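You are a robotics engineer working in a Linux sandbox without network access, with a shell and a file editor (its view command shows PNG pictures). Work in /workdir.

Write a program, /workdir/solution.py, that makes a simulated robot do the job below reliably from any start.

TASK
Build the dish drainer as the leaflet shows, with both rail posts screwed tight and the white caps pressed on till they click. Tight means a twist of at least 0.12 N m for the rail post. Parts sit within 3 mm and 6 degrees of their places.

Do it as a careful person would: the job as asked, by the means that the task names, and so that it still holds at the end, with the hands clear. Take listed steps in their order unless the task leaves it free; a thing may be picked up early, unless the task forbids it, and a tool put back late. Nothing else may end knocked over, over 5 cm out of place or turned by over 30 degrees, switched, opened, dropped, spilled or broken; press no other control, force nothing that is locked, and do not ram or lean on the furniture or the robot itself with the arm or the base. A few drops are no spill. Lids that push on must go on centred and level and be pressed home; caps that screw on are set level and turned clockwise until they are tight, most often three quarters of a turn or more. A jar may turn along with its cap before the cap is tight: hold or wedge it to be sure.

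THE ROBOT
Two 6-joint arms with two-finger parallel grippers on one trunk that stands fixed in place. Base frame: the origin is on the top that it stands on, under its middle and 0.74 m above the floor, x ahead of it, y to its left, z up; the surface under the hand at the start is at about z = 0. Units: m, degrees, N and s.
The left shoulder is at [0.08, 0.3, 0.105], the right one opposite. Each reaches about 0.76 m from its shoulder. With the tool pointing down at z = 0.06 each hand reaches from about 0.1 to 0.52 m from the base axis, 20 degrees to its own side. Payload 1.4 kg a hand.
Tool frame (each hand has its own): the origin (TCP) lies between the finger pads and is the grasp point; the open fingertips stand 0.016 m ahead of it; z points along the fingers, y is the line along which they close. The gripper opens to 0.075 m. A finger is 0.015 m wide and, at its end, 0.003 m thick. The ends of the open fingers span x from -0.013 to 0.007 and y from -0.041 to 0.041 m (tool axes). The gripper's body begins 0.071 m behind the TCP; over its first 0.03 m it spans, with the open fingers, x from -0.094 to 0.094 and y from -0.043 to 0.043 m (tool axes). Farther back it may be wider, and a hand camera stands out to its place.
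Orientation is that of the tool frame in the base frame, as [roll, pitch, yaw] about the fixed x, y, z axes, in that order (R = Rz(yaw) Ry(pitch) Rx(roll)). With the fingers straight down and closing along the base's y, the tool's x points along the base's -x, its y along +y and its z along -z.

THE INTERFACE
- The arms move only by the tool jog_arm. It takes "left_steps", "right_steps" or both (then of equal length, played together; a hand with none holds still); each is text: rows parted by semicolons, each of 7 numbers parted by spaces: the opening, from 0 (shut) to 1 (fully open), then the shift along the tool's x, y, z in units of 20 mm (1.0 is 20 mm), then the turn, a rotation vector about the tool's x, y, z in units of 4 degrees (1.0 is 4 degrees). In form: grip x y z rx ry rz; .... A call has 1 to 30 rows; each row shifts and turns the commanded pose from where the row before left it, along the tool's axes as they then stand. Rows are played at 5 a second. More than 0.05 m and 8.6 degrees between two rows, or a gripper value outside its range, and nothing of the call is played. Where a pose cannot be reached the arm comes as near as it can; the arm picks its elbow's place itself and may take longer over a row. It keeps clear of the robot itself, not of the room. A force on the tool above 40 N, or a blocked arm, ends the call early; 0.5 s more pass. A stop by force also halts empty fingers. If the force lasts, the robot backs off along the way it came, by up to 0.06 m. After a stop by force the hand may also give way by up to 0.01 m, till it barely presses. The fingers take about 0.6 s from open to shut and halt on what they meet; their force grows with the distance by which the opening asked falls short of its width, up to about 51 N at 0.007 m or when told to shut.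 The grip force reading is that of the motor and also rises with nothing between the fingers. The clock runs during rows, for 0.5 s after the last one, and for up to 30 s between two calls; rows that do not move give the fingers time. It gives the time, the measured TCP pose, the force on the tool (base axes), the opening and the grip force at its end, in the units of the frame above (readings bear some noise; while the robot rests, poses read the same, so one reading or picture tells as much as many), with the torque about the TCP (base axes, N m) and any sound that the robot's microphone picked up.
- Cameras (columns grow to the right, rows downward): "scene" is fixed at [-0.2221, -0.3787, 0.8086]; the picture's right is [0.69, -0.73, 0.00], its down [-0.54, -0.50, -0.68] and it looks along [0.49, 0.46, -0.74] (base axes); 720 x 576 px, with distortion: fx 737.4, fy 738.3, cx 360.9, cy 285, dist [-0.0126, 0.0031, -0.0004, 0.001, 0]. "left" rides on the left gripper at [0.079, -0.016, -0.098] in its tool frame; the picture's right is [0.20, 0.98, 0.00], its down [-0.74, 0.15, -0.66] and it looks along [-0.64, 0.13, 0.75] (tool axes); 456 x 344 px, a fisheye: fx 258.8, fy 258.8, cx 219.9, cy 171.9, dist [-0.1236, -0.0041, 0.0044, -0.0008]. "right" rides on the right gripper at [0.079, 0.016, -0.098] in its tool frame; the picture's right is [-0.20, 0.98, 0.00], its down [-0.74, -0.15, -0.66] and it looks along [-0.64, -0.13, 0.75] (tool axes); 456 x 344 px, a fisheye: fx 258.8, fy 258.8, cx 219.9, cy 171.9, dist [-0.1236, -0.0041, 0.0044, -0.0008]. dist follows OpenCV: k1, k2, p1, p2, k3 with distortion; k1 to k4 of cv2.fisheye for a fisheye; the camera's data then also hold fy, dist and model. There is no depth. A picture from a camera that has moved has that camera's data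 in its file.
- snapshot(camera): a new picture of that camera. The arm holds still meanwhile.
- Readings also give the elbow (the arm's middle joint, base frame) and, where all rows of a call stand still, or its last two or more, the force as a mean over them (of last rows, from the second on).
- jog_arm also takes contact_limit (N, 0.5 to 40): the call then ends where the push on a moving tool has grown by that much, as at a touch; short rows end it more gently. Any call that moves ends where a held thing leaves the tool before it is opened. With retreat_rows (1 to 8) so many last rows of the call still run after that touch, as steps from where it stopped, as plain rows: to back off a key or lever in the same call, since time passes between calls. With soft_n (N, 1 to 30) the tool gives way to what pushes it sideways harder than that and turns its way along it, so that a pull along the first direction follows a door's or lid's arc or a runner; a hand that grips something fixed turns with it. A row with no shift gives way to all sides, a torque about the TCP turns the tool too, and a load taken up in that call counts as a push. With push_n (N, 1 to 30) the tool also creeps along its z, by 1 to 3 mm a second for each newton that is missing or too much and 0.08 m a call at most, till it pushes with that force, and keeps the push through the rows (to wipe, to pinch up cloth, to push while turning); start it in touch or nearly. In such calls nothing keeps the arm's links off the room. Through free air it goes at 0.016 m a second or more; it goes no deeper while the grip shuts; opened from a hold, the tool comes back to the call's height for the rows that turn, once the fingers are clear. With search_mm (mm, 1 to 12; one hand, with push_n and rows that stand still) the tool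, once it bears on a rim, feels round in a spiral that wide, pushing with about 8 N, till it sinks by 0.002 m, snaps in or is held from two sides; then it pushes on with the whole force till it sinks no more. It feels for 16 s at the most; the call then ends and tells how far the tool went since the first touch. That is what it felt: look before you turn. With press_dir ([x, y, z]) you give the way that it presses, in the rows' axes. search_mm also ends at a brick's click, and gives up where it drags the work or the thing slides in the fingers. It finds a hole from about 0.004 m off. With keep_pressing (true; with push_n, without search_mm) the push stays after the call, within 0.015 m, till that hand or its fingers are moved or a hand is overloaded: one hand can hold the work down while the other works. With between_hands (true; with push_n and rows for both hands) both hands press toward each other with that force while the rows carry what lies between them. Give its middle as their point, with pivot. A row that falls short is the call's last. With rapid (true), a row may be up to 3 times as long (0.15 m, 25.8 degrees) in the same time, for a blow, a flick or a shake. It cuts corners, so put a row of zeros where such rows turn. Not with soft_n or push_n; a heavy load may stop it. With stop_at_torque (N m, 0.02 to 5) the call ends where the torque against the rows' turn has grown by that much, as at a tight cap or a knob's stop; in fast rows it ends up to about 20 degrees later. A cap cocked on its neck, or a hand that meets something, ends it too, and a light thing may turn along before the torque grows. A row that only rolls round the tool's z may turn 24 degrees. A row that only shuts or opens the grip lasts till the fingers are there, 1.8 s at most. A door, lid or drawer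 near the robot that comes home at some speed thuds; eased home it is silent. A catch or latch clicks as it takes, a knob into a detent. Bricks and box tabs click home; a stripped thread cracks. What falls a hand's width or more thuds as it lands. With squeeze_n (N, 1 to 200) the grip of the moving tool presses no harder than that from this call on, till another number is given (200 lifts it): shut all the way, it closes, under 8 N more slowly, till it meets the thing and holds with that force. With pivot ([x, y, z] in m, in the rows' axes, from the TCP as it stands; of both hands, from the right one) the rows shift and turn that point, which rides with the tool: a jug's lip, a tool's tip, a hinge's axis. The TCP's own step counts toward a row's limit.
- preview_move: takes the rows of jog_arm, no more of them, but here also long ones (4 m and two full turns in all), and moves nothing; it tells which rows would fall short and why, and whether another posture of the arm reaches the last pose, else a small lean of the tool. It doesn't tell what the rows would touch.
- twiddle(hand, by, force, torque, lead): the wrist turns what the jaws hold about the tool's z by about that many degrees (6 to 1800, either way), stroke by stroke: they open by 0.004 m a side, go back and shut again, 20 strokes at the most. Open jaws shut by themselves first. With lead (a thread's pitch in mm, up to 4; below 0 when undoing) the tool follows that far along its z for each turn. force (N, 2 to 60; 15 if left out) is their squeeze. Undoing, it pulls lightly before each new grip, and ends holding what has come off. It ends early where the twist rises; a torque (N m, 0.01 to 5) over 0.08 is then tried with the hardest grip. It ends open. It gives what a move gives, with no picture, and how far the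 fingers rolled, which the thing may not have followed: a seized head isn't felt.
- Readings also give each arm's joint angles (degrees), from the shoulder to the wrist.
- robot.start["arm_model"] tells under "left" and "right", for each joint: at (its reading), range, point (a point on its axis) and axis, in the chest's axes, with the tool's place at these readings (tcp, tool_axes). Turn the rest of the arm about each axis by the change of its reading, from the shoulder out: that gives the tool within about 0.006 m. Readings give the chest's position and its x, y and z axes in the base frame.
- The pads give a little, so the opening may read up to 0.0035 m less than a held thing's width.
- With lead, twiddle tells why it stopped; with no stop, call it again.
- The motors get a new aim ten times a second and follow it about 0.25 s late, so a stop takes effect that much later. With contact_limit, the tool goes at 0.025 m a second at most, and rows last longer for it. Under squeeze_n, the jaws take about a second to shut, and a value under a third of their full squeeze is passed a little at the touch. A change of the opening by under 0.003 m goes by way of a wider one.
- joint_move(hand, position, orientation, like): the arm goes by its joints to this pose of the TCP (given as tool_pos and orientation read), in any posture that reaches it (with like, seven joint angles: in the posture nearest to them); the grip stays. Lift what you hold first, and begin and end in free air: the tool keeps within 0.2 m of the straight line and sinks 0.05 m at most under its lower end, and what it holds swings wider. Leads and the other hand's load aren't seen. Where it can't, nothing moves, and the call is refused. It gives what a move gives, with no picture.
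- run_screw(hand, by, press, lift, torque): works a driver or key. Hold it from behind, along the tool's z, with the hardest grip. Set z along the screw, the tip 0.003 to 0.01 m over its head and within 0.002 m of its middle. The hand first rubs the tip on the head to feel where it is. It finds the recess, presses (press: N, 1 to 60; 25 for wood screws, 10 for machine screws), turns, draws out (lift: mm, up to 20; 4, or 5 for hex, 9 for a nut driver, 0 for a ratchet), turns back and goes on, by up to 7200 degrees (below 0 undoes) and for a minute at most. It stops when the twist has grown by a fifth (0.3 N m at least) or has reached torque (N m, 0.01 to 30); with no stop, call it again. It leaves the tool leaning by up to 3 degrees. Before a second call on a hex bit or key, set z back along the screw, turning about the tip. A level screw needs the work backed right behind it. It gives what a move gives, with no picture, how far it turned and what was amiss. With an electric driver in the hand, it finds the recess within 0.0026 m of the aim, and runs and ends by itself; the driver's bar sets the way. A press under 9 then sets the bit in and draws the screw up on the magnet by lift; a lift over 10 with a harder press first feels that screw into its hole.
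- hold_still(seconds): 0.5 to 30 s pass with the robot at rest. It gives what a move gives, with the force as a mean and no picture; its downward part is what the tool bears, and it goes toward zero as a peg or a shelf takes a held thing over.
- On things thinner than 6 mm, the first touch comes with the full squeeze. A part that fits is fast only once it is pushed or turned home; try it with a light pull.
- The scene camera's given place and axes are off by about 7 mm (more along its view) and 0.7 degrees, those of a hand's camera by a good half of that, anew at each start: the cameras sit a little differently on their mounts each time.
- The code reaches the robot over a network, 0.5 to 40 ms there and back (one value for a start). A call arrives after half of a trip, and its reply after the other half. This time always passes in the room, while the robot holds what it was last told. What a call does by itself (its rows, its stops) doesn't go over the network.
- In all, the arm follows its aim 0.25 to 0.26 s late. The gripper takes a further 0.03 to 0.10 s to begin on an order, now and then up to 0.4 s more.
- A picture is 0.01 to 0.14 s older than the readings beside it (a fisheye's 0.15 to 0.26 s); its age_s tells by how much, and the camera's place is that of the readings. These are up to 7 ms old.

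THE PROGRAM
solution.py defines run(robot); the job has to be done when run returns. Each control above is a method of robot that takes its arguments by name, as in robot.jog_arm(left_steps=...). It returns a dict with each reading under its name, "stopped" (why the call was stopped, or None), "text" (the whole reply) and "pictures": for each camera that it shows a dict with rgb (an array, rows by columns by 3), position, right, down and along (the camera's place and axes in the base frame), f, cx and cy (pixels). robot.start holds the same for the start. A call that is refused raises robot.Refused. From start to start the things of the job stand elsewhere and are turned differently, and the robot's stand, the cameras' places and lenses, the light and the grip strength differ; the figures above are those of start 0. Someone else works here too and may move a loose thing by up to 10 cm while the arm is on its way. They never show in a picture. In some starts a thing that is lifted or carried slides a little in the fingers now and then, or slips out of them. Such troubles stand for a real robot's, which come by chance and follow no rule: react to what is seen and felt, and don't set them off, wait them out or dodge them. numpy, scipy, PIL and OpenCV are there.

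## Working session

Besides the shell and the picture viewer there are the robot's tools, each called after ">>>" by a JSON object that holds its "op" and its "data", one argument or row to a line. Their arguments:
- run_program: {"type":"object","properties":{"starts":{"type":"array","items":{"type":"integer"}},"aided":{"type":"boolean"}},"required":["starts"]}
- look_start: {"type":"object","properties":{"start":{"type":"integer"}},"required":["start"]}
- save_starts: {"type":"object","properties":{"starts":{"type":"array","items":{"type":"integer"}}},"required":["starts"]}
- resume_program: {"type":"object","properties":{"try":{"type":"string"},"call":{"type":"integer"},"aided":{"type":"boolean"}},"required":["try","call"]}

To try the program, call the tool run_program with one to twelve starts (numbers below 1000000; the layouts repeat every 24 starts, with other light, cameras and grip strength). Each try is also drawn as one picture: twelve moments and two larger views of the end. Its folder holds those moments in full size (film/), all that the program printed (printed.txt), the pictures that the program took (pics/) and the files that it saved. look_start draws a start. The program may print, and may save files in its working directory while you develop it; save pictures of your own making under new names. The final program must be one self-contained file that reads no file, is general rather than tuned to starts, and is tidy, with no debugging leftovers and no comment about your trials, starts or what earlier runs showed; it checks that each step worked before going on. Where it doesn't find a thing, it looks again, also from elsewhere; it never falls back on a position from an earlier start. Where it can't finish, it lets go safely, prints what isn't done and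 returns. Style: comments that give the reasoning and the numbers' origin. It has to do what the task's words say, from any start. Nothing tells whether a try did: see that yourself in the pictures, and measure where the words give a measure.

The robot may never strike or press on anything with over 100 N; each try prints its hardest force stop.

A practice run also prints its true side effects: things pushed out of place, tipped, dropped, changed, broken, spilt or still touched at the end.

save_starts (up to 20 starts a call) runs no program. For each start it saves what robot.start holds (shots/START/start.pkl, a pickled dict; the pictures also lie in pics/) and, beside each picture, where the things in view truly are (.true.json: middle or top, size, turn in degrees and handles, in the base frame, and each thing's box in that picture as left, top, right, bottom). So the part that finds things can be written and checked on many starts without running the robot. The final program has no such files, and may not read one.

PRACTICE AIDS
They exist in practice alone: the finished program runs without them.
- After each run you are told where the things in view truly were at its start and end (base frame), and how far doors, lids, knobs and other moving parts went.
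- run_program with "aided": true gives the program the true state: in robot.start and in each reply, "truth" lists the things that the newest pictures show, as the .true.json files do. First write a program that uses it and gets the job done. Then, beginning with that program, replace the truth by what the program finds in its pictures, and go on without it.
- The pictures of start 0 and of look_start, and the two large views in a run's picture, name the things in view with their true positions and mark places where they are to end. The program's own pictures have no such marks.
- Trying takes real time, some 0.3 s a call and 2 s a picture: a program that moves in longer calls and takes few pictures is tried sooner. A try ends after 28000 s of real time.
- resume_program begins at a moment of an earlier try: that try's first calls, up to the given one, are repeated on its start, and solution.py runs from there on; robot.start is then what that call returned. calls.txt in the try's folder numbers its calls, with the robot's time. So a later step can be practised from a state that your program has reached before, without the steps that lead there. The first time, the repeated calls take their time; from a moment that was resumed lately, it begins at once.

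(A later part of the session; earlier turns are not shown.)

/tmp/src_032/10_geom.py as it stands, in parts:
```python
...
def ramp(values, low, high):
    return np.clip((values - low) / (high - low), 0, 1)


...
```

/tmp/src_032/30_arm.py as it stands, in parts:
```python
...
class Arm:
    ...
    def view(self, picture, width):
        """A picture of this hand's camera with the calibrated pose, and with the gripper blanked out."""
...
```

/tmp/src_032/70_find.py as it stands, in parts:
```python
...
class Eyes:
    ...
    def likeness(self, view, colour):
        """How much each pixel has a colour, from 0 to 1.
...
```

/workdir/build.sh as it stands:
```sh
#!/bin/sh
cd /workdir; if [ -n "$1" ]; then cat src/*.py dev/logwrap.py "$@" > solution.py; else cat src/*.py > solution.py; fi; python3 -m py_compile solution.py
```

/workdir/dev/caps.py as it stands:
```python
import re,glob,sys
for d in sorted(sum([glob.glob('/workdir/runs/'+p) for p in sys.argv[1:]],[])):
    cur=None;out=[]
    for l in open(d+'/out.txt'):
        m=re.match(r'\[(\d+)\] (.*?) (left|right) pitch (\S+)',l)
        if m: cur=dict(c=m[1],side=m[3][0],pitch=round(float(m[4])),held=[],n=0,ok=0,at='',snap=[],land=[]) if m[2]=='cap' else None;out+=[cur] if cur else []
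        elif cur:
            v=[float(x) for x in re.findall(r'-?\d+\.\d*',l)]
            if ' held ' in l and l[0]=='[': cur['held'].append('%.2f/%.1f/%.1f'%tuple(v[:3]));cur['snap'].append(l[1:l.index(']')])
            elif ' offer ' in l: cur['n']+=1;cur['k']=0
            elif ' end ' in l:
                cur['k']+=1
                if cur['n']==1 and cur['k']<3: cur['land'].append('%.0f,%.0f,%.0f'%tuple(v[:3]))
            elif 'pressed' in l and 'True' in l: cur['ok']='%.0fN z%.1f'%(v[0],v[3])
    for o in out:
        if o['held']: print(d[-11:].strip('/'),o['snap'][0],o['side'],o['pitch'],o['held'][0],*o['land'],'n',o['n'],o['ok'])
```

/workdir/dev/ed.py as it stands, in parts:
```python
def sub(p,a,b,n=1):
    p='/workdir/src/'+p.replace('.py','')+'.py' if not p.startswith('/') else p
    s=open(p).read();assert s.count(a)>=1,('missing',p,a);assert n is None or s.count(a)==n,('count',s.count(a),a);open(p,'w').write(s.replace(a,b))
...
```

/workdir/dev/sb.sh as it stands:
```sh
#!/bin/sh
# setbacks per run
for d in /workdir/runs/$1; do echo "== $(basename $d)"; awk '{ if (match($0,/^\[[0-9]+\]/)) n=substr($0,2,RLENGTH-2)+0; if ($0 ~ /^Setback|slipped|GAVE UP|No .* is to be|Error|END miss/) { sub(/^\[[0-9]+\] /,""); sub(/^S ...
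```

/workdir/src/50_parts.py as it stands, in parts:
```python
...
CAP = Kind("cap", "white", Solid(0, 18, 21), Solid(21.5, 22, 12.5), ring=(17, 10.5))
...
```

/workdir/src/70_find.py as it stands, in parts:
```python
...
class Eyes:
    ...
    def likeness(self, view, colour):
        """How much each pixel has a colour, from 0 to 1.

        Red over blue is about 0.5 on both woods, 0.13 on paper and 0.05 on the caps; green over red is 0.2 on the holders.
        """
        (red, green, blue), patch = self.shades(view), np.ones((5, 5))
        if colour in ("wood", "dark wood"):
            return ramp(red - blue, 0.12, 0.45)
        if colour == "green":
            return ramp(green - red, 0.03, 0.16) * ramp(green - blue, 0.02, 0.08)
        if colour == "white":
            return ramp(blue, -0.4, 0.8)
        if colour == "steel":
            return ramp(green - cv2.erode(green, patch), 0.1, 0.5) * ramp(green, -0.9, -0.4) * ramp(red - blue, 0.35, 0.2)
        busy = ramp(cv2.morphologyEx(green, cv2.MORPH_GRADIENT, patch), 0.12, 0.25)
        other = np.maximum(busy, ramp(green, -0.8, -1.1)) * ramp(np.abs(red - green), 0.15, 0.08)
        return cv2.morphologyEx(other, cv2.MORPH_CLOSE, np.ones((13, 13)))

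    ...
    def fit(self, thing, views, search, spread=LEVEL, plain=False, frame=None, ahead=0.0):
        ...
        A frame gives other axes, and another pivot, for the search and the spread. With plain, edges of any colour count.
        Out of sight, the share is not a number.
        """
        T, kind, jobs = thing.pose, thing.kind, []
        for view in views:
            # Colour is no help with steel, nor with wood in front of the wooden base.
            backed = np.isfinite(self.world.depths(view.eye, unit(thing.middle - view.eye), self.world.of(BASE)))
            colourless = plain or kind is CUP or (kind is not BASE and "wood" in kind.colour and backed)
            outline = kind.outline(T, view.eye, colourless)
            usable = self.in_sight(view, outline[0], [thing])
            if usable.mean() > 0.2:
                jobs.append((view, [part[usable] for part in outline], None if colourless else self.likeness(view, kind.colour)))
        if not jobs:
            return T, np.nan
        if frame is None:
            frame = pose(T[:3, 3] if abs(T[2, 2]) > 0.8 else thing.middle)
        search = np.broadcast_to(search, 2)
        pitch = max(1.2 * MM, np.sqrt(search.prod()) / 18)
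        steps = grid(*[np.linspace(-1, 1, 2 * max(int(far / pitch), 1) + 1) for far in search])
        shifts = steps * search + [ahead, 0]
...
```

```bash
cd /workdir && python3 - <<'E'
exec(open('dev/ed.py').read())
sub('70_find','''        if colour == "steel":
            return ramp(green - cv2''','''        if colour == "shaded white":
            return 3 * red - 1.5 * blue     # no shade is too deep for a cap to be brighter and warmer than the table round it
        if colour == "steel":
            return ramp(green - cv2''')
sub('70_find','''            outline = kind.outline(T, view.eye, colourless)
''','''            colour = "shaded white" if kind is CAP and len(views) == 1 and not backed else kind.colour
            outline = kind.outline(T, view.eye, colourless)
''')
sub('70_find','None if colourless else self.likeness(view, kind.colour)))','None if colourless else self.likeness(view, colour)))')
sub('70_find','"""How much each pixel has a colour, from 0 to 1.','"""How much each pixel has a colour, on a scale where 1 is a clear difference.')
E
cat src/30_arm.py
```

```text
# ---------------------------------------------------------------- the arms
# Joints here: azimuth, shoulder, elbow, wrist pitch, side tilt (0 when straight), roll.

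DOWN = pose(turn=np.diag([-1.0, 1.0, -1.0]))
MAX_OPENING = 75 * MM
LINK_RADIUS, LINK_BALLS = 45 * MM, 9
PARKED = np.array([0, -25, 45, 70, 0, 0]) * DEG     # the hand high over its own side of the table
# Each joint is a spring toward its aim (N m per radian). Friction holds it back by a fixed angle and by a share of its
# load, as if a force acted at the hand's middle; a little of the hand's weight is not carried; damping holds a joint
# back by a share of what it covers in a row. All of this comes from comparing aims with readings.
STIFFNESS = np.array([80, 80, 80, 10, 10, 10.0])
FRICTION = np.array([0.32, 0.0, 0.05, 0.45, 0.62, 0.55]) * DEG
LOAD_FRICTION, SAG = np.array([0, 4.1, 4.1, 1.0, 1.0, 0]), 0.45      # N
HAND_MIDDLE = np.array([-0.04, 0, -0.11])
LAG = np.array([0.3, 0.3, 0.3, 0.75, 0.75, 0.75])
TURN_BACK = np.array([0.35, 0.9, 0.9, 0.8, 0.8, 0.8])      # the share of its friction at which a joint turns back
# One finger's edges in mm (tool x, distance from its pad's face, tool z), fitted to hand camera pictures:
# down the sloping far side, round the tip, and up the outside of the straight near side.
FINGER = np.array([(-56.4, 2.6, -43.8), (-17.2, -0.1, -0.9), (-4.2, -0.2, 13.8), (5.2, 0.0, 14.2),
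                   (7.0, 2.1, 14.7), (7.1, 7.1, -13.5), (7.1, 21.6, -48.5), (4.1, 25.8, -52.2)]) * MM
FINGER_SAMPLES = (8, 5, 2, 1, 6, 8, 3)
# What makes the true hand differ from the one that is read, with the likely size of each: joint zeros,
# sag of four joints under gravity, link lengths, the foot's place and lean, the hand's place and lean.
ERROR_SPREAD = np.r_[np.array([1, 1.5, 1.5, 2.5, 2.5, 2.5]) * DEG, [1.0 * DEG] * 4, [2 * MM] * 3,
                     [6 * MM] * 3, [0.7 * DEG] * 2, [1 * MM] * 3, [0.25 * DEG] * 2]


def tool_pose(position, azimuth, pitch):
    """The hand pointing down, then pitched so that its fingers point toward the azimuth; the jaws stay level."""
    return pose(position) @ spin(2, azimuth) @ spin(1, -np.asarray(pitch)) @ DOWN


def finger_outline(opening):
    points, tangents, outward = [], [], []
    for side in (1, -1):
        corners = (FINGER + [0, opening / 2, 0]) * [1, side, 1]
        middle = np.array([-4 * MM, side * (opening / 2 + 4 * MM), -15 * MM])
        for a, b, count in zip(corners, corners[1:], FINGER_SAMPLES):
            points.append(np.linspace(a, b, count + 2)[1:-1])
            tangents.append(np.tile(unit(b - a), (count, 1)))
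            outward.append(unit(points[-1] - middle))
    return np.concatenate(points), np.concatenate(tangents), np.concatenate(outward)


def finger_balls():
    """Balls (x, distance from the pad's face, z, radius) that cover one finger, a wedge that thickens upward."""
    levels = [(13, -6, 2.5), (6, -11, 2.5), (-2, -18, 2.7), (-10, -25, 3.3), (-19, -33, 4.7), (-30, -44, 7),
              (-43, -56, 10), (-58, -94, 13)]
    return np.array([(x, r, z, r) for z, far, r in levels
                     for x in np.linspace(far + r, 7 - r, int((7 - far - 2 * r) / max(1.8 * r, 8.5)) + 2)]) * MM


FINGER_BALLS = finger_balls()
# The rest of the hand in mm, measured in pictures of it: body, motor, cable box and the camera's stalk.
HAND_BALLS = np.array([(x, y, -74, 17) for x in (-79, -55, -32, -8) for y in (-28, 0, 28)]
                      + [(-44, 0, z, 34) for z in (-110, -145, -180)] + [(-84, 0, -98, 18)]
                      + [(x, 0, -120, 12) for x in (0, 20, 40, 60)]) * MM


def row(step, opening):
    numbers = np.r_[min(opening / MAX_OPENING, 1), step[:3, 3] / 0.02, turn_of(step) / (4 * DEG)]
    return " ".join(f"{number:.5f}" for number in numbers)


class Setback(Exception):
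    """A step did not work out; the caller may look again and retry."""


class Arm:
    """One arm: its geometry, its calibration, and the calls that move it."""

    def __init__(self, robot, side):
        self.robot, self.side = robot, side
        model = robot.start["arm_model"][side]
        points = np.array(model["point"]) + robot.start["chest position"]
        at, ranges = np.array(model["at"]) * DEG, np.array(model["range"]) * DEG
        self.foot = np.r_[points[0, :2], 0.0]
        self.shoulder = shift(norm((points[1] - points[0])[:2]), 0, points[1, 2])
        upper, fore = points[3] - points[1], points[4] - points[3]
        tilt_axis = np.array(model["axis"][5])
        wrist = points[5] + tilt_axis * (tilt_axis @ (points[4] - points[5]))
        self.lengths = np.array([norm(upper), norm(fore), norm(wrist - points[4])])
        self.elbow_bend = np.arccos(unit(fore)[2]) - at[1] - at[3]
        self.reach = pose(np.array(model["tool_axes"]) @ (model["tcp"] - wrist + robot.start["chest position"]))
        self.limits = np.array([np.sort(ranges[0] * model["axis"][0][2]), ranges[1], ranges[3], ranges[4],
                                ranges[5] - np.pi / 2, ranges[6]])
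        # Rows are poses, so keep off the straight elbow and the sideways wrist, where poses leave joints open.
        self.limits[2, 0], self.limits[4] = 12 * DEG - self.elbow_bend, (-70 * DEG, 70 * DEG)
        self.error = np.zeros(len(ERROR_SPREAD))
        self.held, self.strain, self.clicked = None, np.zeros(6), False
        self.note(robot.start)
        self.mount = inverse(self.read) @ View(robot.start["pictures"][side]).pose
        self.aim, self.opening = self.q.copy(), MAX_OPENING

    def frames(self, q, longer=np.zeros(3)):
        """Poses of the shoulder, elbow, wrist pitch joint, wrist centre and tool."""
        q, (upper, fore, hand) = np.moveaxis(np.asarray(q), -1, 0), self.lengths + longer
        shoulder = pose(self.foot) @ spin(2, q[0]) @ self.shoulder @ spin(1, q[1])
        elbow = shoulder @ shift(z=upper) @ spin(1, q[2] + self.elbow_bend)
        knuckle = elbow @ shift(z=fore) @ spin(1, q[3] - self.elbow_bend - np.pi)
        wrist = knuckle @ shift(z=-hand)
        return shoulder, elbow, knuckle, wrist, wrist @ spin(0, q[4]) @ spin(2, q[5]) @ DOWN @ self.reach

    def solve(self, T):
        """The joints at which the tool reads T; not-a-number where that is out of reach."""
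        W = T @ inverse(self.reach) @ DOWN
        centre = W[..., :3, 3] - self.foot
        azimuth = np.arctan2(centre[..., 1], centre[..., 0])
        R = spin(2, -azimuth) @ W
        lean = np.arctan2(R[..., 0, 2], R[..., 2, 2])
        tilt, roll = -np.arcsin(np.clip(R[..., 1, 2], -1, 1)), np.arctan2(R[..., 1, 0], R[..., 1, 1])
        upper, fore, hand = self.lengths
        out = norm(centre[..., :2]) + hand * np.sin(lean) - self.shoulder[0, 3]
        up = centre[..., 2] + hand * np.cos(lean) - self.shoulder[2, 3]
        cosine = (out ** 2 + up ** 2 - upper ** 2 - fore ** 2) / (2 * upper * fore)
        bend = np.arccos(np.where(np.abs(cosine) < 1, cosine, np.nan))
        shoulder = np.arctan2(out, up) - np.arctan2(fore * np.sin(bend), upper + fore * np.cos(bend))
        elbow = bend - self.elbow_bend
        return np.stack([azimuth, shoulder, elbow, wrap(lean + np.pi - shoulder - elbow), tilt, roll], -1)

    def true_pose(self, q, error=None):
        """Where the tool really is when the joints read q."""
        e = self.error if error is None else error
        shoulder, elbow, knuckle, wrist, tool = self.frames(q)
        weight = apply(tool, HAND_MIDDLE)
        sag = np.zeros(np.shape(q))
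        for joint, frame, axis, span in ((1, shoulder, 1, 0.3), (2, elbow, 1, 0.3), (3, knuckle, 1, 0.1),
                                         (4, wrist, 0, 0.06)):
            lever = np.cross(weight - frame[..., :3, 3], -EZ)
            sag[..., joint] = e[5 + joint] * (lever * frame[..., :3, axis]).sum(-1) / span
        stand = pose(self.foot) @ nudge(np.r_[e[13:18], 0]) @ pose(-self.foot)
        return stand @ self.frames(q + e[:6] + sag, e[10:13])[-1] @ nudge(np.r_[e[18:23], 0])

    def joints_for(self, T):
        """The joint readings that put the tool really at T."""
        wanted = T
        for _ in range(4):
            q = self.solve(wanted)
            wanted = wanted @ inverse(self.true_pose(q)) @ T
        return self.solve(wanted)

    def room(self, q):
        """The angle left to the nearest joint limit; very negative out of reach."""
        return np.nan_to_num(np.minimum(q - self.limits[:, 0], self.limits[:, 1] - q).min(-1), nan=-9.0)

    def balls(self, q, opening):
        """Centres and radii of balls that cover the arm; those of the links come first."""
        shoulder, elbow, knuckle, wrist, _ = self.frames(q + self.error[:6])
        fingers = FINGER_BALLS + [0, opening / 2, 0, 0]
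        camera = np.r_[apply(self.mount, -0.017 * EZ), 0.024]
        hand = np.r_[[camera], HAND_BALLS, fingers, fingers * [1, -1, 1, 1]]
        links = [apply(shoulder, np.outer([0.2], EZ)), apply(elbow, np.outer(np.linspace(0, self.lengths[1], 6), EZ)),
                 apply(wrist, np.outer([0.04, 0.075], EX))]
        return (np.concatenate(links + [apply(self.true_pose(q), hand[:, :3])], -2),
                np.r_[[LINK_RADIUS] * 7, 0.036, 0.036, hand[:, 3]])

    def rates(self, q, point):
        """How a point that rides with the tool shifts with each joint."""
        places = apply(self.frames(q + 1e-5 * np.eye(7, 6, -1))[-1], point)
        return (places[1:] - places[0]).T / 1e-5

    def give(self, point):
        """How far a point of the tool gives way for each newton on it, as a matrix in base axes."""
        rates = self.rates(self.q, point)
        return rates @ (rates / STIFFNESS).T

    @property
    def pose(self):
        return self.true_pose(self.q)

    def note(self, reply):
        self.angles, self.posture = reply[self.side + "_orientation"], reply[self.side + "_joint angles"]
        self.read = pose(reply[self.side + "_tool_pos"], Rotation.from_euler("xyz", self.angles, degrees=True).as_matrix())
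        self.q = self.solve(self.read)
        self.width = reply[self.side + "_gripper_width"]
        self.twist = reply[self.side + "_wrist_torque"][2]
        self.clicked |= "snap" in (reply.get("heard") or "")
        self.force, self.reply = np.array(reply[self.side + "_ft_force"]), reply  # trace
        return reply

    def grips(self, kind):
        """Whether the shut jaws stand as far apart as such a thing is wide; the pads give by about 1.5 mm."""
        return abs(self.width + 1.5 * MM - kind.width) < 3 * MM

    def rows(self, path, opening=None):
        """The jog rows that lead the aim through these joint angles, one row for each unless it is too long."""
        if opening is not None:
            self.opening = opening
        rows = []
        for q in path:
            step = inverse(self.frames(self.aim)[-1]) @ self.frames(q)[-1]
            count = int(max(norm(step[:3, 3]) / 0.04, norm(turn_of(step)) / (8 * DEG))) + 1
            T = self.frames(np.linspace(self.aim, q, count + 1))[-1]
            rows += [row(step, self.opening) for step in inverse(T[:-1]) @ T[1:]]
            self.aim = np.array(q)
        return rows

    def allows(self, path, opening):
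        """Asks the robot whether it would follow a path, which it may refuse near its own body."""
        steps = inverse(self.frames(self.aim)[-1]) @ self.frames(self.aims(path, path[0])[0])[-1]
        return not any("no clear posture" in self.robot.preview_move(**{self.side + "_steps": row(step, opening)})["text"]
                       for step in steps[::-1])

    def jog(self, rows, **options):
        for first in range(0, len(rows), 30):
            reply = self.note(self.robot.jog_arm(**{self.side + "_steps": ";".join(rows[first:first + 30])}, **options))
            if reply["stopped"] or "out of reach" in reply["text"]:
                self.aim, self.strain = self.q.copy(), np.zeros(6)
                self.anchor()
                raise Setback(f"the {self.side} arm was held up ({reply['stopped'] or 'out of reach'})")

    def loads(self, q):
        """By what angles friction holds each joint back there, and by what angles weight bends it."""
        lever = self.rates(q, HAND_MIDDLE)[2] / STIFFNESS
        sag = SAG * lever
        if self.held:
            sag += self.held.kind.weight * self.rates(q, apply(self.held.local, self.held.kind.middle))[2] / STIFFNESS
        return FRICTION + LOAD_FRICTION * np.abs(lever), sag

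    def within_limits(self, path, point):
        """Where a path passes the wrist's limits a little, the hand stays askew, with a point of the tool in place."""
        if self.room(path).min() < -8 * DEG:
            raise Setback(f"the {self.side} hand cannot reach there")
        kept = np.clip(path, *(self.limits + [DEG, -DEG]).T)
        for k in np.flatnonzero((kept != path).any(1)):
            rates = self.rates(kept[k], point)
            kept[k, :3] += np.linalg.pinv(rates[:, :3], 0.1) @ rates @ (path[k] - kept[k])
        return kept

    def aims(self, path, last, way=0, forces=np.zeros(3), point=np.zeros(3)):
        """Aims that run ahead of a path by the joints' friction and lag, and by the strain of their springs, which is also given."""
        aims = []
        for q, following, force in zip(path, np.r_[path[1:], path[-1:]], np.broadcast_to(forces, (len(path), 3))):
            (friction, sag), moves = self.loads(q), np.abs(q - last) > 0.1 * DEG
            way, last = np.where(moves, np.sign(q - last), way), np.where(moves, q, last)
            strain = sag + force @ self.rates(q, point) / STIFFNESS
            aims.append(np.clip(q + way * friction + LAG * (following - q) + strain, *self.limits.T))
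        return aims, strain

    def move(self, path, still=0, forces=np.zeros(3), point=np.zeros(3)):
        """Leads the joints through a path, a row for each entry, while a point of the tool pushes with these forces."""
        way = np.clip((self.aim - self.strain - self.q) / (self.loads(self.q)[0] + 1e-6), -1, 1)
        aims, self.strain = self.aims(self.within_limits(path, point), self.q, way, forces, point)
        self.jog(self.rows(aims + aims[-1:] * still))

    def settle(self, path, point):
        """Follows a path through free air, then corrects by the readings till a point of the tool is where it should be.

        A joint that has to turn back gets less than its full friction added, so that it stops short rather than beyond.
        """
        self.move(path, still=1, point=point)
        q, friction = self.within_limits(path, point)[-1], self.loads(path[-1])[0]
        for count in range(3):
            miss = q - self.q
            trace('      settle', count, self.rates(q, point) @ miss * 1000, miss / DEG)
            if norm(self.rates(q, point) @ miss * [1, 1, 0.3]) < 0.8 * MM:
                break
            pull = np.maximum(np.sign(miss) * (self.aim - self.strain - self.q), TURN_BACK * friction)
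            aim = np.where(np.abs(miss) > 0.08 * DEG, q + self.strain + np.sign(miss) * pull, self.aim)
            self.jog(self.rows([np.clip(aim, *self.limits.T)] * 2))

    def grip(self, opening, **options):
        """Sets the jaws. The springs are slackened first, or the hand would jump as it lets go."""
        self.strain = SAG * self.rates(self.q, HAND_MIDDLE)[2] / STIFFNESS
        self.jog(self.rows([self.q + self.strain]) + self.rows([self.aim] * 2, opening), **options)

    def anchor(self):
        """Sets the aim to where the arm is. Rows are relative, so the aim drifts by millimetres over many calls."""
        with suppress(self.robot.Refused):
            reply = self.robot.joint_move(hand=self.side, position=self.read[:3, 3].tolist(),
                                          orientation=self.angles, like=self.posture)
            self.aim, self.strain = self.q.copy(), np.zeros(6)
            self.note(reply)

    def view(self, picture, width):
        """A picture of this hand's camera with the calibrated pose, and with the gripper blanked out."""
        view = View(picture)
        view.arm, view.q, view.pose = self, self.q, self.mount
        for side in (1, -1):
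            rim = (np.r_[FINGER, [(0.007, 0.028, -0.075), (-0.08, 0, -0.075)]] + [0, width / 2, 0]) * [1, side, 1]
            pad = np.array([(0.007, 0, 0.014), (0.007, 0, -0.075)]) + [0, side * width / 2, 0]
            for corners in (rim, np.r_[pad, rim[[8, 7, 6, 5, 4]]], np.r_[pad, rim[[9, 0, 1, 2]]]):
                edge = np.linspace(corners, np.roll(corners, -1, 0), 6, axis=1).reshape(-1, 3)
                polygon = [np.round(view.project(edge)).astype(np.int32)]
                cv2.polylines(cv2.fillPoly(view.open, polygon, 0), polygon, True, 0, 5)
        body = view.project(np.linspace((0.007, -0.075, -0.059), (0.007, 0.075, -0.059), 20))
        cv2.fillPoly(view.open, [np.r_[body, body[[-1, 0]] + [0, 400]].astype(np.int32)], 0)
        view.pose = self.pose @ self.mount
        return view

    def look(self):
        reply = self.robot.snapshot(camera=self.side)
        self.clicked |= "snap" in (reply.get("heard") or "")
        return self.view(reply["pictures"][self.side], self.width)

    def find_mount(self, picture):
        """Finds how the camera really sits on the hand, from where the fingers show in its picture."""
        view = View(picture)
        view.pose = inverse(self.read) @ view.pose
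        dark = -np.log(view.smooth.max(2) + 10)
        points, tangents, outward = finger_outline(self.width)

        def moved(x):
            return pose(view.eye) @ nudge(x) @ pose(-view.eye)

        shifts = grid(*[np.arange(-12, 12.1, 1.2) * MM] * 3)
        start = shifts[contrast(view, (points, tangents, outward), shifts, dark).argmax()]
        x, _, hits = fit_edges(view, lambda x: (apply(moved(x), points), tangents, outward),
                               [4 * MM] * 3 + [0.25 * DEG] * 3, dark, (3, 2, 1.5), np.r_[start, 0, 0, 0])
        if hits.mean() > 0.7:
            self.mount = inverse(moved(x)) @ view.pose
        return hits.mean() > 0.7
```

```bash
cd /workdir && ./build.sh dev/k2.py && (python3 dev/smoke.py 13 0.05 & python3 dev/smoke.py 9 0.2; wait) 2>&1 | cut -c1-700; rm -rf /tmp/src_033; cp -r src /tmp/src_033
```

```text
[] 1330.8999999999978 725 75.00694417953491 Counter({'Setback: the base does not show where it was.': 1})
[] 1977.1999999999935 1078 82.75526165962219 Counter({'Setback: the base does not show where it was.': 3, 'Setback: the cutlery cup is not between the fingers.': 1, 'Setback: the plate peg does not go into its place.': 1, 'Setback: the cap has not clicked.': 1})
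```

>>> {"op": "run_program", "data": {
  "starts": [92,116,48,32,36,38,39,40,41,43,70,47]
}}

```text
start 92: the program ran to its end; ended at 2740 s after 1427 calls; force stops 0; side effects: du coarse was pushed out of place; picture: runs/033_start92/film.png
truly, at the start (base frame, m): drainer base middle [0.302, 0.064, 0.014], turned -97.0 degrees; plate peg middle [0.267, 0.387, 0.054], turned -100.0 degrees; plate peg middle [0.311, 0.379, 0.054], turned -100.0 degrees; plate peg middle [0.355, 0.371, 0.054], turned -100.0 degrees; plate peg middle [0.4, 0.362, 0.054], turned -100.0 degrees; plate peg middle [0.444, 0.354, 0.054], turned -100.0 degrees; plate peg middle [0.257, 0.334, 0.054], turned -100.0 degrees; plate peg middle [0.301, 0.326, 0.054], turned -100.0 degrees; plate peg middle [0.346, 0.317, 0.054], turned -100.0 degrees; plate peg middle [0.39, 0.309, 0.054], turned -100.0 degrees; plate peg middle [0.434, 0.301, 0.054], turned -100.0 degrees; glass peg middle [-0.13, -0.231, 0.006], turned 104.0 degrees; glass peg middle [0.13, -0.148, 0.006], turned -87.0 degrees; glass peg middle [0.236, -0.127, 0.006], turned 60.0 degrees; cloth rail middle [0.158, 0.083, 0.008], turned -88.0 degrees; cutlery cup middle [0.049, -0.112, 0.05], turned -7.0 degrees
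truly, at the end (base frame, m): drainer base middle [0.292, 0.069, 0.014], turned -96.0 degrees; plate peg middle [0.321, 0.202, 0.058], turned -177.0 degrees; plate peg middle [0.251, 0.209, 0.058], turned -54.0 degrees; plate peg middle [0.317, 0.162, 0.058], turned -139.0 degrees; glass peg middle [0.226, 0.011, 0.078], turned -131.0 degrees; glass peg middle [0.219, -0.054, 0.078], turned -157.0 degrees; cloth rail middle [0.363, 0.096, 0.151], turned -96.0 degrees; cutlery cup middle [0.31, -0.056, 0.06], turned -25.0 degrees; peg cap middle [0.226, 0.011, 0.144], turned 93.0 degrees; peg cap middle [0.094, 0.187, 0.011], turned 175.0 degrees; rail post middle [0.374, 0.196, 0.09], turned 121.0 degrees; rail post middle [0.353, -0.002, 0.09], turned 35.0 degrees

start 116: the program ran to its end; ended at 1619 s after 1046 calls; force stops 0; side effects: dd tip1 is still touched; picture: runs/033_start116/film.png
truly, at the start (base frame, m): drainer base middle [0.302, 0.064, 0.014], turned -97.0 degrees; plate peg middle [0.267, 0.387, 0.054], turned -100.0 degrees; plate peg middle [0.311, 0.379, 0.054], turned -100.0 degrees; plate peg middle [0.355, 0.371, 0.054], turned -100.0 degrees; plate peg middle [0.4, 0.362, 0.054], turned -100.0 degrees; plate peg middle [0.444, 0.354, 0.054], turned -100.0 degrees; plate peg middle [0.257, 0.334, 0.054], turned -100.0 degrees; plate peg middle [0.301, 0.326, 0.054], turned -100.0 degrees; plate peg middle [0.346, 0.317, 0.054], turned -100.0 degrees; plate peg middle [0.39, 0.309, 0.054], turned -100.0 degrees; plate peg middle [0.434, 0.301, 0.054], turned -100.0 degrees; glass peg middle [-0.13, -0.231, 0.006], turned 104.0 degrees; glass peg middle [0.13, -0.148, 0.006], turned -87.0 degrees; glass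 peg middle [0.236, -0.127, 0.006], turned 60.0 degrees; cloth rail middle [0.158, 0.083, 0.008], turned -88.0 degrees; cutlery cup middle [0.049, -0.112, 0.05], turned -7.0 degrees
truly, at the end (base frame, m): drainer base middle [0.293, 0.065, 0.014], turned -96.0 degrees; plate peg middle [0.244, 0.125, 0.058], turned 162.0 degrees; plate peg middle [0.248, 0.165, 0.058], turned 162.0 degrees; plate peg middle [0.252, 0.205, 0.058], turned -54.0 degrees; plate peg middle [0.305, 0.039, 0.058], turned -161.0 degrees; glass peg middle [0.227, 0.006, 0.078], turned -133.0 degrees; glass peg middle [0.221, -0.058, 0.078], turned -60.0 degrees; glass peg middle [0.302, -0.002, 0.078], turned -108.0 degrees; cloth rail middle [0.364, 0.093, 0.151], turned -96.0 degrees; cutlery cup middle [0.31, -0.06, 0.06], turned -33.0 degrees; peg cap middle [0.099, 0.187, 0.012], turned 177.0 degrees; peg cap middle [0.302, -0.002, 0.144], turned -161.0 degrees; rail post middle [0.374, 0.192, 0.09], turned 118.0 degrees; rail post middle [0.354, -0.007, 0.09], turned 20.0 degrees; peg block middle [0.349, 0.345, 0.011], turned -100.0 degrees

start 48: the program ran to its end; ended at 1438 s after 920 calls; force stops 0; side effects: none; picture: runs/033_start48/film.png
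truly, at the start (base frame, m): drainer base middle [0.385, 0.076, 0.014], turned -91.0 degrees; plate peg middle [0.253, 0.38, 0.054], turned -83.0 degrees; plate peg middle [0.298, 0.385, 0.054], turned -83.0 degrees; plate peg middle [0.343, 0.391, 0.054], turned -83.0 degrees; plate peg middle [0.387, 0.397, 0.054], turned -83.0 degrees; plate peg middle [0.432, 0.403, 0.054], turned -83.0 degrees; plate peg middle [0.26, 0.326, 0.054], turned -83.0 degrees; plate peg middle [0.305, 0.332, 0.054], turned -83.0 degrees; plate peg middle [0.349, 0.338, 0.054], turned -83.0 degrees; plate peg middle [0.394, 0.343, 0.054], turned -83.0 degrees; plate peg middle [0.439, 0.349, 0.054], turned -83.0 degrees; glass peg middle [0.34, -0.137, 0.074], turned -110.0 degrees; glass peg middle [0.387, -0.154, 0.074], turned -110.0 degrees; glass peg middle [0.434, -0.171, 0.074], turned -110.0 degrees; cloth rail middle [0.245, 0.108, 0.008], turned -92.0 degrees; cutlery cup middle [0.045, -0.093, 0.05], turned 99.0 degrees
truly, at the end (base frame, m): drainer base middle [0.382, 0.075, 0.014], turned -92.0 degrees; plate peg middle [0.399, 0.17, 0.058], turned -158.0 degrees; plate peg middle [0.401, 0.21, 0.058], turned -122.0 degrees; plate peg middle [0.327, 0.092, 0.058], turned 166.0 degrees; plate peg middle [0.329, 0.172, 0.058], turned -158.0 degrees; plate peg middle [0.33, 0.212, 0.058], turned 178.0 degrees; plate peg middle [0.326, 0.052, 0.058], turned -133.0 degrees; plate peg middle [0.328, 0.132, 0.058], turned -170.0 degrees; glass peg middle [0.32, 0.012, 0.078], turned -53.0 degrees; glass peg middle [0.318, -0.053, 0.078], turned -102.0 degrees; cloth rail middle [0.451, 0.109, 0.151], turned -92.0 degrees; cutlery cup middle [0.408, -0.048, 0.06],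 turned -6.0 degrees; peg cap middle [0.395, 0.01, 0.144], turned 35.0 degrees; peg cap middle [0.32, 0.012, 0.144], turned -99.0 degrees; peg cap middle [0.318, -0.053, 0.144], turned -133.0 degrees; rail post middle [0.453, 0.208, 0.09], turned -50.0 degrees

start 32: the program ran to its end; ended at 1398 s after 859 calls; force stops 0; side effects: none; picture: runs/033_start32/film.png
truly, at the start (base frame, m): drainer base middle [0.346, 0.171, 0.014], turned -91.0 degrees; plate peg middle [0.259, 0.492, 0.054], turned -70.0 degrees; plate peg middle [0.301, 0.507, 0.054], turned -70.0 degrees; plate peg middle [0.344, 0.522, 0.054], turned -70.0 degrees; plate peg middle [0.386, 0.537, 0.054], turned -70.0 degrees; plate peg middle [0.428, 0.552, 0.054], turned -70.0 degrees; plate peg middle [0.277, 0.441, 0.054], turned -70.0 degrees; plate peg middle [0.319, 0.456, 0.054], turned -70.0 degrees; plate peg middle [0.362, 0.471, 0.054], turned -70.0 degrees; plate peg middle [0.404, 0.486, 0.054], turned -70.0 degrees; plate peg middle [0.446, 0.502, 0.054], turned -70.0 degrees; glass peg middle [0.355, -0.071, 0.074], turned -96.0 degrees; glass peg middle [0.405, -0.076, 0.074], turned -96.0 degrees; glass peg middle [0.455, -0.081, 0.074], turned -96.0 degrees; cloth rail middle [0.173, 0.373, 0.008], turned -92.0 degrees; cutlery cup middle [0.107, -0.076, 0.05], turned 165.0 degrees
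truly, at the end (base frame, m): drainer base middle [0.339, 0.169, 0.014], turned -91.0 degrees; plate peg middle [0.355, 0.223, 0.058], turned -134.0 degrees; plate peg middle [0.356, 0.303, 0.058], turned -134.0 degrees; plate peg middle [0.284, 0.184, 0.058], turned 179.0 degrees; plate peg middle [0.285, 0.265, 0.058], turned 143.0 degrees; plate peg middle [0.286, 0.305, 0.058], turned 155.0 degrees; plate peg middle [0.354, 0.143, 0.058], turned -109.0 degrees; plate peg middle [0.354, 0.183, 0.058], turned -133.0 degrees; plate peg middle [0.355, 0.264, 0.058], turned -121.0 degrees; plate peg middle [0.283, 0.145, 0.058], turned -121.0 degrees; plate peg middle [0.285, 0.224, 0.058], turned 179.0 degrees; glass peg middle [0.353, 0.103, 0.078], turned -54.0 degrees; glass peg middle [0.278, 0.104, 0.078], turned -58.0 degrees; glass peg middle [0.277, 0.04, 0.078], turned -75.0 degrees; cloth rail middle [0.407, 0.202, 0.151], turned 89.0 degrees; cutlery cup middle [0.366, 0.045, 0.06], turned 122.0 degrees

start 36: the program ran to its end; ended at 1452 s after 897 calls; force stops 0; side effects: none; picture: runs/033_start36/film.png
truly, at the start (base frame, m): drainer base middle [0.358, 0.082, 0.014], turned -91.0 degrees; plate peg middle [0.335, 0.427, 0.054], turned -98.0 degrees; plate peg middle [0.379, 0.421, 0.054], turned -98.0 degrees; plate peg middle [0.424, 0.415, 0.054], turned -98.0 degrees; plate peg middle [0.468, 0.409, 0.054], turned -98.0 degrees; plate peg middle [0.513, 0.403, 0.054], turned -98.0 degrees; plate peg middle [0.327, 0.374, 0.054], turned -98.0 degrees; plate peg middle [0.372, 0.368, 0.054], turned -98.0 degrees; plate peg middle [0.416, 0.362, 0.054], turned -98.0 degrees; plate peg middle [0.461, 0.355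, 0.054], turned -98.0 degrees; plate peg middle [0.506, 0.349, 0.054], turned -98.0 degrees; glass peg middle [0.326, -0.157, 0.074], turned -89.0 degrees; glass peg middle [0.376, -0.157, 0.074], turned -89.0 degrees; glass peg middle [0.426, -0.156, 0.074], turned -89.0 degrees; cloth rail middle [0.202, 0.177, 0.008], turned 103.0 degrees; cutlery cup middle [0.115, -0.108, 0.05], turned -171.0 degrees
truly, at the end (base frame, m): drainer base middle [0.349, 0.085, 0.014], turned -91.0 degrees; plate peg middle [0.366, 0.18, 0.058], turned 166.0 degrees; plate peg middle [0.293, 0.061, 0.058], turned 167.0 degrees; plate peg middle [0.294, 0.101, 0.058], turned 140.0 degrees; plate peg middle [0.296, 0.182, 0.058], turned 167.0 degrees; plate peg middle [0.297, 0.221, 0.058], turned 178.0 degrees; plate peg middle [0.363, 0.06, 0.058], turned -145.0 degrees; plate peg middle [0.364, 0.1, 0.058], turned -146.0 degrees; plate peg middle [0.365, 0.139, 0.058], turned -146.0 degrees; plate peg middle [0.367, 0.22, 0.058], turned -134.0 degrees; plate peg middle [0.295, 0.141, 0.058], turned 166.0 degrees; glass peg middle [0.362, 0.02, 0.078], turned -104.0 degrees; glass peg middle [0.287, 0.021, 0.078], turned -51.0 degrees; glass peg middle [0.286, -0.043, 0.078], turned -55.0 degrees; cloth rail middle [0.418, 0.118, 0.151], turned 89.0 degrees; cutlery cup middle [0.377, -0.038, 0.06], turned 167.0 degrees

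start 38: the program ran to its end; ended at 1552 s after 978 calls; force stops 0; side effects: none; picture: runs/033_start38/film.png
truly, at the start (base frame, m): drainer base middle [0.36, 0.042, 0.014], turned -99.0 degrees; plate peg middle [0.227, 0.342, 0.054], turned -98.0 degrees; plate peg middle [0.271, 0.336, 0.054], turned -98.0 degrees; plate peg middle [0.316, 0.33, 0.054], turned -98.0 degrees; plate peg middle [0.361, 0.323, 0.054], turned -98.0 degrees; plate peg middle [0.175, 0.294, 0.054], turned -98.0 degrees; plate peg middle [0.219, 0.288, 0.054], turned -98.0 degrees; plate peg middle [0.264, 0.282, 0.054], turned -98.0 degrees; plate peg middle [0.309, 0.276, 0.054], turned -98.0 degrees; plate peg middle [0.353, 0.27, 0.054], turned -98.0 degrees; glass peg middle [0.349, -0.185, 0.074], turned -89.0 degrees; glass peg middle [0.399, -0.184, 0.074], turned -89.0 degrees; glass peg middle [0.449, -0.183, 0.074], turned -89.0 degrees; cloth rail middle [0.217, 0.073, 0.008], turned -87.0 degrees; cutlery cup middle [0.18, -0.125, 0.05], turned 139.0 degrees; peg cap middle [0.059, -0.142, 0.011], turned 104.0 degrees
truly, at the end (base frame, m): drainer base middle [0.356, 0.043, 0.014], turned -98.0 degrees; plate peg middle [0.298, 0.026, 0.058], turned -128.0 degrees; plate peg middle [0.304, 0.065, 0.058], turned -24.0 degrees; plate peg middle [0.309, 0.105, 0.058], turned 136.0 degrees; plate peg middle [0.315, 0.144, 0.058], turned -33.0 degrees; plate peg middle [0.321, 0.184, 0.058], turned -55.0 degrees; plate peg middle [0.373, 0.056, 0.058], turned 88.0 degrees; plate peg middle [0.368, 0.016, 0.058], turned -151.0 degrees; plate peg middle [0.379, 0.095, 0.058], turned -152.0 degrees; plate peg middle [0.385, 0.135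, 0.058], turned -132.0 degrees; plate peg middle [0.39, 0.175, 0.058], turned -130.0 degrees; glass peg middle [0.362, -0.023, 0.078], turned -112.0 degrees; glass peg middle [0.288, -0.013, 0.078], turned -41.0 degrees; glass peg middle [0.279, -0.078, 0.078], turned -42.0 degrees; cloth rail middle [0.428, 0.069, 0.151], turned -98.0 degrees; cutlery cup middle [0.368, -0.083, 0.06], turned 135.0 degrees

start 39: the program ran to its end; ended at 1507 s after 950 calls; force stops 0; side effects: none; picture: runs/033_start39/film.png
truly, at the start (base frame, m): drainer base middle [0.371, 0.094, 0.014], turned -85.0 degrees; plate peg middle [0.209, 0.398, 0.054], turned -87.0 degrees; plate peg middle [0.254, 0.4, 0.054], turned -87.0 degrees; plate peg middle [0.299, 0.403, 0.054], turned -87.0 degrees; plate peg middle [0.344, 0.405, 0.054], turned -87.0 degrees; plate peg middle [0.167, 0.342, 0.054], turned -87.0 degrees; plate peg middle [0.212, 0.344, 0.054], turned -87.0 degrees; plate peg middle [0.257, 0.347, 0.054], turned -87.0 degrees; plate peg middle [0.302, 0.349, 0.054], turned -87.0 degrees; plate peg middle [0.347, 0.351, 0.054], turned -87.0 degrees; glass peg middle [0.323, -0.16, 0.074], turned -87.0 degrees; glass peg middle [0.373, -0.158, 0.074], turned -87.0 degrees; glass peg middle [0.423, -0.155, 0.074], turned -87.0 degrees; cloth rail middle [0.236, 0.093, 0.008], turned 89.0 degrees; cutlery cup middle [0.142, -0.089, 0.05], turned -112.0 degrees; peg cap middle [0.138, 0.174, 0.011], turned -86.0 degrees
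truly, at the end (base frame, m): drainer base middle [0.363, 0.099, 0.014], turned -83.0 degrees; plate peg middle [0.293, 0.227, 0.058], turned 115.0 degrees; plate peg middle [0.311, 0.068, 0.058], turned 138.0 degrees; plate peg middle [0.306, 0.107, 0.058], turned 140.0 degrees; plate peg middle [0.302, 0.147, 0.058], turned 140.0 degrees; plate peg middle [0.297, 0.187, 0.058], turned 151.0 degrees; plate peg middle [0.381, 0.076, 0.058], turned 151.0 degrees; plate peg middle [0.376, 0.115, 0.058], turned -139.0 degrees; plate peg middle [0.371, 0.155, 0.058], turned -163.0 degrees; plate peg middle [0.367, 0.195, 0.058], turned -124.0 degrees; plate peg middle [0.362, 0.235, 0.058], turned -124.0 degrees; glass peg middle [0.385, 0.036, 0.078], turned -96.0 degrees; glass peg middle [0.318, -0.037, 0.078], turned -50.0 degrees; glass peg middle [0.311, 0.028, 0.078], turned -51.0 degrees; cloth rail middle [0.426, 0.142, 0.151], turned 97.0 degrees; cutlery cup middle [0.406, -0.019, 0.06], turned -128.0 degrees

start 40: the program ran to its end; ended at 1453 s after 878 calls; force stops 0; side effects: none; picture: runs/033_start40/film.png
truly, at the start (base frame, m): drainer base middle [0.36, 0.192, 0.014], turned -92.0 degrees; plate peg middle [0.16, 0.522, 0.054], turned -108.0 degrees; plate peg middle [0.202, 0.508, 0.054], turned -108.0 degrees; plate peg middle [0.245, 0.494, 0.054], turned -108.0 degrees; plate peg middle [0.288, 0.48, 0.054], turned -108.0 degrees; plate peg middle [0.33, 0.465, 0.054], turned -108.0 degrees; plate peg middle [0.143, 0.471, 0.054], turned -108.0 degrees; plate peg middle [0.228, 0.443, 0.054], turned -108.0 degrees; plate peg middle [0.271, 0.428, 0.054], turned -108.0 degrees; plate peg middle [0.313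, 0.414, 0.054], turned -108.0 degrees; glass peg middle [0.308, -0.051, 0.074], turned -83.0 degrees; glass peg middle [0.358, -0.045, 0.074], turned -83.0 degrees; glass peg middle [0.407, -0.038, 0.074], turned -83.0 degrees; cloth rail middle [0.216, 0.193, 0.008], turned -99.0 degrees; cutlery cup middle [0.101, 0.044, 0.05], turned 80.0 degrees; peg cap middle [0.134, 0.211, 0.011], turned 177.0 degrees
truly, at the end (base frame, m): drainer base middle [0.352, 0.191, 0.014], turned -92.0 degrees; plate peg middle [0.302, 0.328, 0.058], turned 119.0 degrees; plate peg middle [0.3, 0.288, 0.058], turned 108.0 degrees; plate peg middle [0.299, 0.247, 0.058], turned 118.0 degrees; plate peg middle [0.296, 0.167, 0.058], turned 179.0 degrees; plate peg middle [0.297, 0.207, 0.058], turned -86.0 degrees; plate peg middle [0.372, 0.325, 0.058], turned 142.0 degrees; plate peg middle [0.37, 0.285, 0.058], turned 165.0 degrees; plate peg middle [0.369, 0.245, 0.058], turned -179.0 degrees; plate peg middle [0.366, 0.165, 0.058], turned -158.0 degrees; plate peg middle [0.367, 0.205, 0.058], turned -158.0 degrees; glass peg middle [0.365, 0.125, 0.078], turned -20.0 degrees; glass peg middle [0.29, 0.128, 0.078], turned -125.0 degrees; glass peg middle [0.288, 0.063, 0.078], turned -58.0 degrees; cloth rail middle [0.422, 0.223, 0.151], turned 88.0 degrees; cutlery cup middle [0.378, 0.068, 0.06], turned -156.0 degrees

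start 41: the program ran to its end; ended at 1550 s after 958 calls; force stops 0; side effects: none; picture: runs/033_start41/film.png
truly, at the start (base frame, m): drainer base middle [0.355, 0.082, 0.014], turned -87.0 degrees; plate peg middle [0.194, 0.354, 0.054], turned -93.0 degrees; plate peg middle [0.239, 0.351, 0.054], turned -93.0 degrees; plate peg middle [0.284, 0.349, 0.054], turned -93.0 degrees; plate peg middle [0.329, 0.347, 0.054], turned -93.0 degrees; plate peg middle [0.373, 0.345, 0.054], turned -93.0 degrees; plate peg middle [0.191, 0.3, 0.054], turned -93.0 degrees; plate peg middle [0.236, 0.298, 0.054], turned -93.0 degrees; plate peg middle [0.281, 0.295, 0.054], turned -93.0 degrees; plate peg middle [0.326, 0.293, 0.054], turned -93.0 degrees; plate peg middle [0.371, 0.291, 0.054], turned -93.0 degrees; glass peg middle [0.372, -0.164, 0.074], turned -81.0 degrees; glass peg middle [0.421, -0.157, 0.074], turned -81.0 degrees; glass peg middle [0.47, -0.149, 0.074], turned -81.0 degrees; cloth rail middle [0.176, 0.433, 0.008], turned -6.0 degrees; cutlery cup middle [0.058, -0.109, 0.05], turned 159.0 degrees
truly, at the end (base frame, m): drainer base middle [0.351, 0.084, 0.014], turned -86.0 degrees; plate peg middle [0.355, 0.219, 0.058], turned -153.0 degrees; plate peg middle [0.297, 0.055, 0.058], turned -116.0 degrees; plate peg middle [0.292, 0.135, 0.058], turned -176.0 degrees; plate peg middle [0.289, 0.175, 0.058], turned 172.0 degrees; plate peg middle [0.286, 0.215, 0.058], turned -176.0 degrees; plate peg middle [0.367, 0.06, 0.058], turned -151.0 degrees; plate peg middle [0.364, 0.1, 0.058], turned -116.0 degrees; plate peg middle [0.361, 0.14, 0.058], turned -141.0 degrees; plate peg middle [0.358, 0.18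, 0.058], turned -128.0 degrees; plate peg middle [0.294, 0.095, 0.058], turned -163.0 degrees; glass peg middle [0.37, 0.02, 0.078], turned -96.0 degrees; glass peg middle [0.298, -0.053, 0.078], turned -53.0 degrees; glass peg middle [0.296, 0.015, 0.078], turned -50.0 degrees; cloth rail middle [0.416, 0.124, 0.151], turned 94.0 degrees; cutlery cup middle [0.389, -0.036, 0.06], turned 163.0 degrees

start 43: the program ran to its end; ended at 1447 s after 910 calls; force stops 0; side effects: none; picture: runs/033_start43/film.png
truly, at the start (base frame, m): drainer base middle [0.344, 0.115, 0.014], turned -85.0 degrees; plate peg middle [0.241, 0.374, 0.054], turned -81.0 degrees; plate peg middle [0.286, 0.381, 0.054], turned -81.0 degrees; plate peg middle [0.33, 0.388, 0.054], turned -81.0 degrees; plate peg middle [0.375, 0.395, 0.054], turned -81.0 degrees; plate peg middle [0.419, 0.401, 0.054], turned -81.0 degrees; plate peg middle [0.25, 0.321, 0.054], turned -81.0 degrees; plate peg middle [0.294, 0.327, 0.054], turned -81.0 degrees; plate peg middle [0.339, 0.334, 0.054], turned -81.0 degrees; plate peg middle [0.383, 0.341, 0.054], turned -81.0 degrees; plate peg middle [0.427, 0.348, 0.054], turned -81.0 degrees; glass peg middle [0.428, -0.133, 0.074], turned -127.0 degrees; glass peg middle [0.468, -0.162, 0.074], turned -127.0 degrees; glass peg middle [0.508, -0.192, 0.074], turned -127.0 degrees; cloth rail middle [0.207, 0.085, 0.008], turned -88.0 degrees; cutlery cup middle [0.193, -0.142, 0.05], turned -136.0 degrees
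truly, at the end (base frame, m): drainer base middle [0.343, 0.115, 0.014], turned -85.0 degrees; plate peg middle [0.349, 0.21, 0.058], turned -151.0 degrees; plate peg middle [0.345, 0.25, 0.058], turned -139.0 degrees; plate peg middle [0.287, 0.124, 0.058], turned 174.0 degrees; plate peg middle [0.279, 0.204, 0.058], turned 149.0 degrees; plate peg middle [0.275, 0.244, 0.058], turned 161.0 degrees; plate peg middle [0.36, 0.091, 0.058], turned -126.0 degrees; plate peg middle [0.356, 0.131, 0.058], turned -127.0 degrees; plate peg middle [0.353, 0.171, 0.058], turned -126.0 degrees; plate peg middle [0.29, 0.085, 0.058], turned -139.0 degrees; plate peg middle [0.283, 0.164, 0.058], turned -176.0 degrees; glass peg middle [0.364, 0.051, 0.078], turned -140.0 degrees; glass peg middle [0.296, -0.02, 0.078], turned -119.0 degrees; glass peg middle [0.289, 0.045, 0.078], turned -98.0 degrees; cloth rail middle [0.407, 0.156, 0.151], turned -85.0 degrees; cutlery cup middle [0.384, -0.005, 0.06], turned -123.0 degrees

start 70: the simulator could not run this start; take another

start 47: the program ran to its end; ended at 1560 s after 917 calls; force stops 0; side effects: none; picture: runs/033_start47/film.png
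truly, at the start (base frame, m): drainer base middle [0.364, 0.119, 0.014], turned 91.0 degrees; plate peg middle [0.326, 0.41, 0.054], turned -92.0 degrees; plate peg middle [0.371, 0.408, 0.054], turned -92.0 degrees; plate peg middle [0.415, 0.406, 0.054], turned -92.0 degrees; plate peg middle [0.46, 0.404, 0.054], turned -92.0 degrees; plate peg middle [0.323, 0.356, 0.054], turned -92.0 degrees; plate peg middle [0.368, 0.354, 0.054], turned -92.0 degrees; plate peg middle [0.413, 0.352, 0.054], turned -92.0 degrees; plate peg middle [0.458, 0.35, 0.054], turned -92.0 degrees; plate peg middle [0.503, 0.349, 0.054], turned -92.0 degrees; glass peg middle [0.279, -0.135, 0.074], turned -105.0 degrees; glass peg middle [0.327, -0.148, 0.074], turned -105.0 degrees; glass peg middle [0.375, -0.16, 0.074], turned -105.0 degrees; cloth rail middle [0.136, 0.113, 0.008], turned -74.0 degrees; cutlery cup middle [0.165, -0.196, 0.05], turned -66.0 degrees; peg cap middle [0.067, -0.052, 0.011], turned -38.0 degrees
truly, at the end (base frame, m): drainer base middle [0.36, 0.12, 0.014], turned 91.0 degrees; plate peg middle [0.417, -0.014, 0.058], turned 121.0 degrees; plate peg middle [0.416, 0.026, 0.058], turned 84.0 degrees; plate peg middle [0.415, 0.066, 0.058], turned 72.0 degrees; plate peg middle [0.415, 0.106, 0.058], turned 84.0 degrees; plate peg middle [0.414, 0.146, 0.058], turned 107.0 degrees; plate peg middle [0.347, -0.015, 0.058], turned 132.0 degrees; plate peg middle [0.346, 0.025, 0.058], turned 37.0 degrees; plate peg middle [0.346, 0.065, 0.058], turned 60.0 degrees; plate peg middle [0.345, 0.105, 0.058], turned 61.0 degrees; plate peg middle [0.344, 0.145, 0.058], turned 144.0 degrees; glass peg middle [0.419, 0.186, 0.078], turned -98.0 degrees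; glass peg middle [0.418, 0.251, 0.078], turned -80.0 degrees; glass peg middle [0.343, 0.185, 0.078], turned -180.0 degrees; cloth rail middle [0.292, 0.085, 0.151], turned -89.0 degrees; cutlery cup middle [0.327, 0.243, 0.06], turned -78.0 degrees
```

```bash
cd /workdir; dev/sb.sh '033_*' 2>&1 | cut -c1-200; python3 dev/caps.py '033_*' | grep -v " n 1 6N" | cut -c1-200 | head -30; python3 dev/offers.py '033_*' | tail -12 | cut -c1-200
```

```text
== 033_start116
 right arm was held up (out of reach). 775
 left arm was held up (out of reach). 986,988,990,992,994,996,998,1000,1002,1004,1006,1008,1010,1012,1014,1016,1018,1020,1022,1024,1026,1028,1030,1032,1034,1036,1038,1040,1042,1044,1046
 END missing ['cap'] 1619.00 1046
== 033_start32
 END missing [] 1352.70 859
== 033_start36
 END missing [] 1399.60 897
== 033_start38
 plate peg is not between the fingers. 590
 END missing [] 1516.60 978
== 033_start39
 cap does not show where it was. 830
 END missing [] 1464.60 950
== 033_start40
 END missing [] 1414.80 878
== 033_start41
 cutlery cup does not show where it was. 397
 END missing [] 1510.00 958
== 033_start43
 END missing [] 1446.60 910
== 033_start47
 END missing [] 1560.20 917
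== 033_start48
 END missing [] 1344.50 920
== 033_start92
 rail post is not between the fingers. 272
 left arm was held up (out of reach). 1117,1134,1152,1171,1192,1203,1223,1246,1271,1297,1323,1352,1376,1402,1425
 END missing ['cap'] 2739.80 1427
033_start40 813 r 42 0.35/0.6/1.2 -7,-0,-1 13,-1,-2 n 3 6N z-1.4
033_start43 832 r 34 0.57/-0.2/-0.6 -6,-1,-0 15,1,-2 n 5 6N z-0.1
cutlery cup push 0 0
cutlery cup pull 11 11
glass peg push 3 3
glass peg pull 30 31
plate peg push 5 5
plate peg pull 105 105
rail post push 4 4
rail post pull 28 28
033_start40 813 cap 42 1 give -2.45 4.87 6.42 L 0 | -7 -0 -1 | 13 -1 -2 | -0 -1 -2 | FAIL
033_start41 337 cloth r -30 -1 give 0.78 5.53 6.22 L 0 | -4 -1 0 | 1 -0 -2 | 1 1 -3 | FAIL
033_start43 832 cap 34 1 give -1.83 2.87 7.17 L 0 | -6 -1 -0 | 15 1 -2 | -3 -0 -1 | FAIL
033_start47 763 glass p 18 -1 give -4.91 3.58 11.19 L 0 | -7 0 3 | 13 3 -4 | 15 2 -13 | FAIL
```

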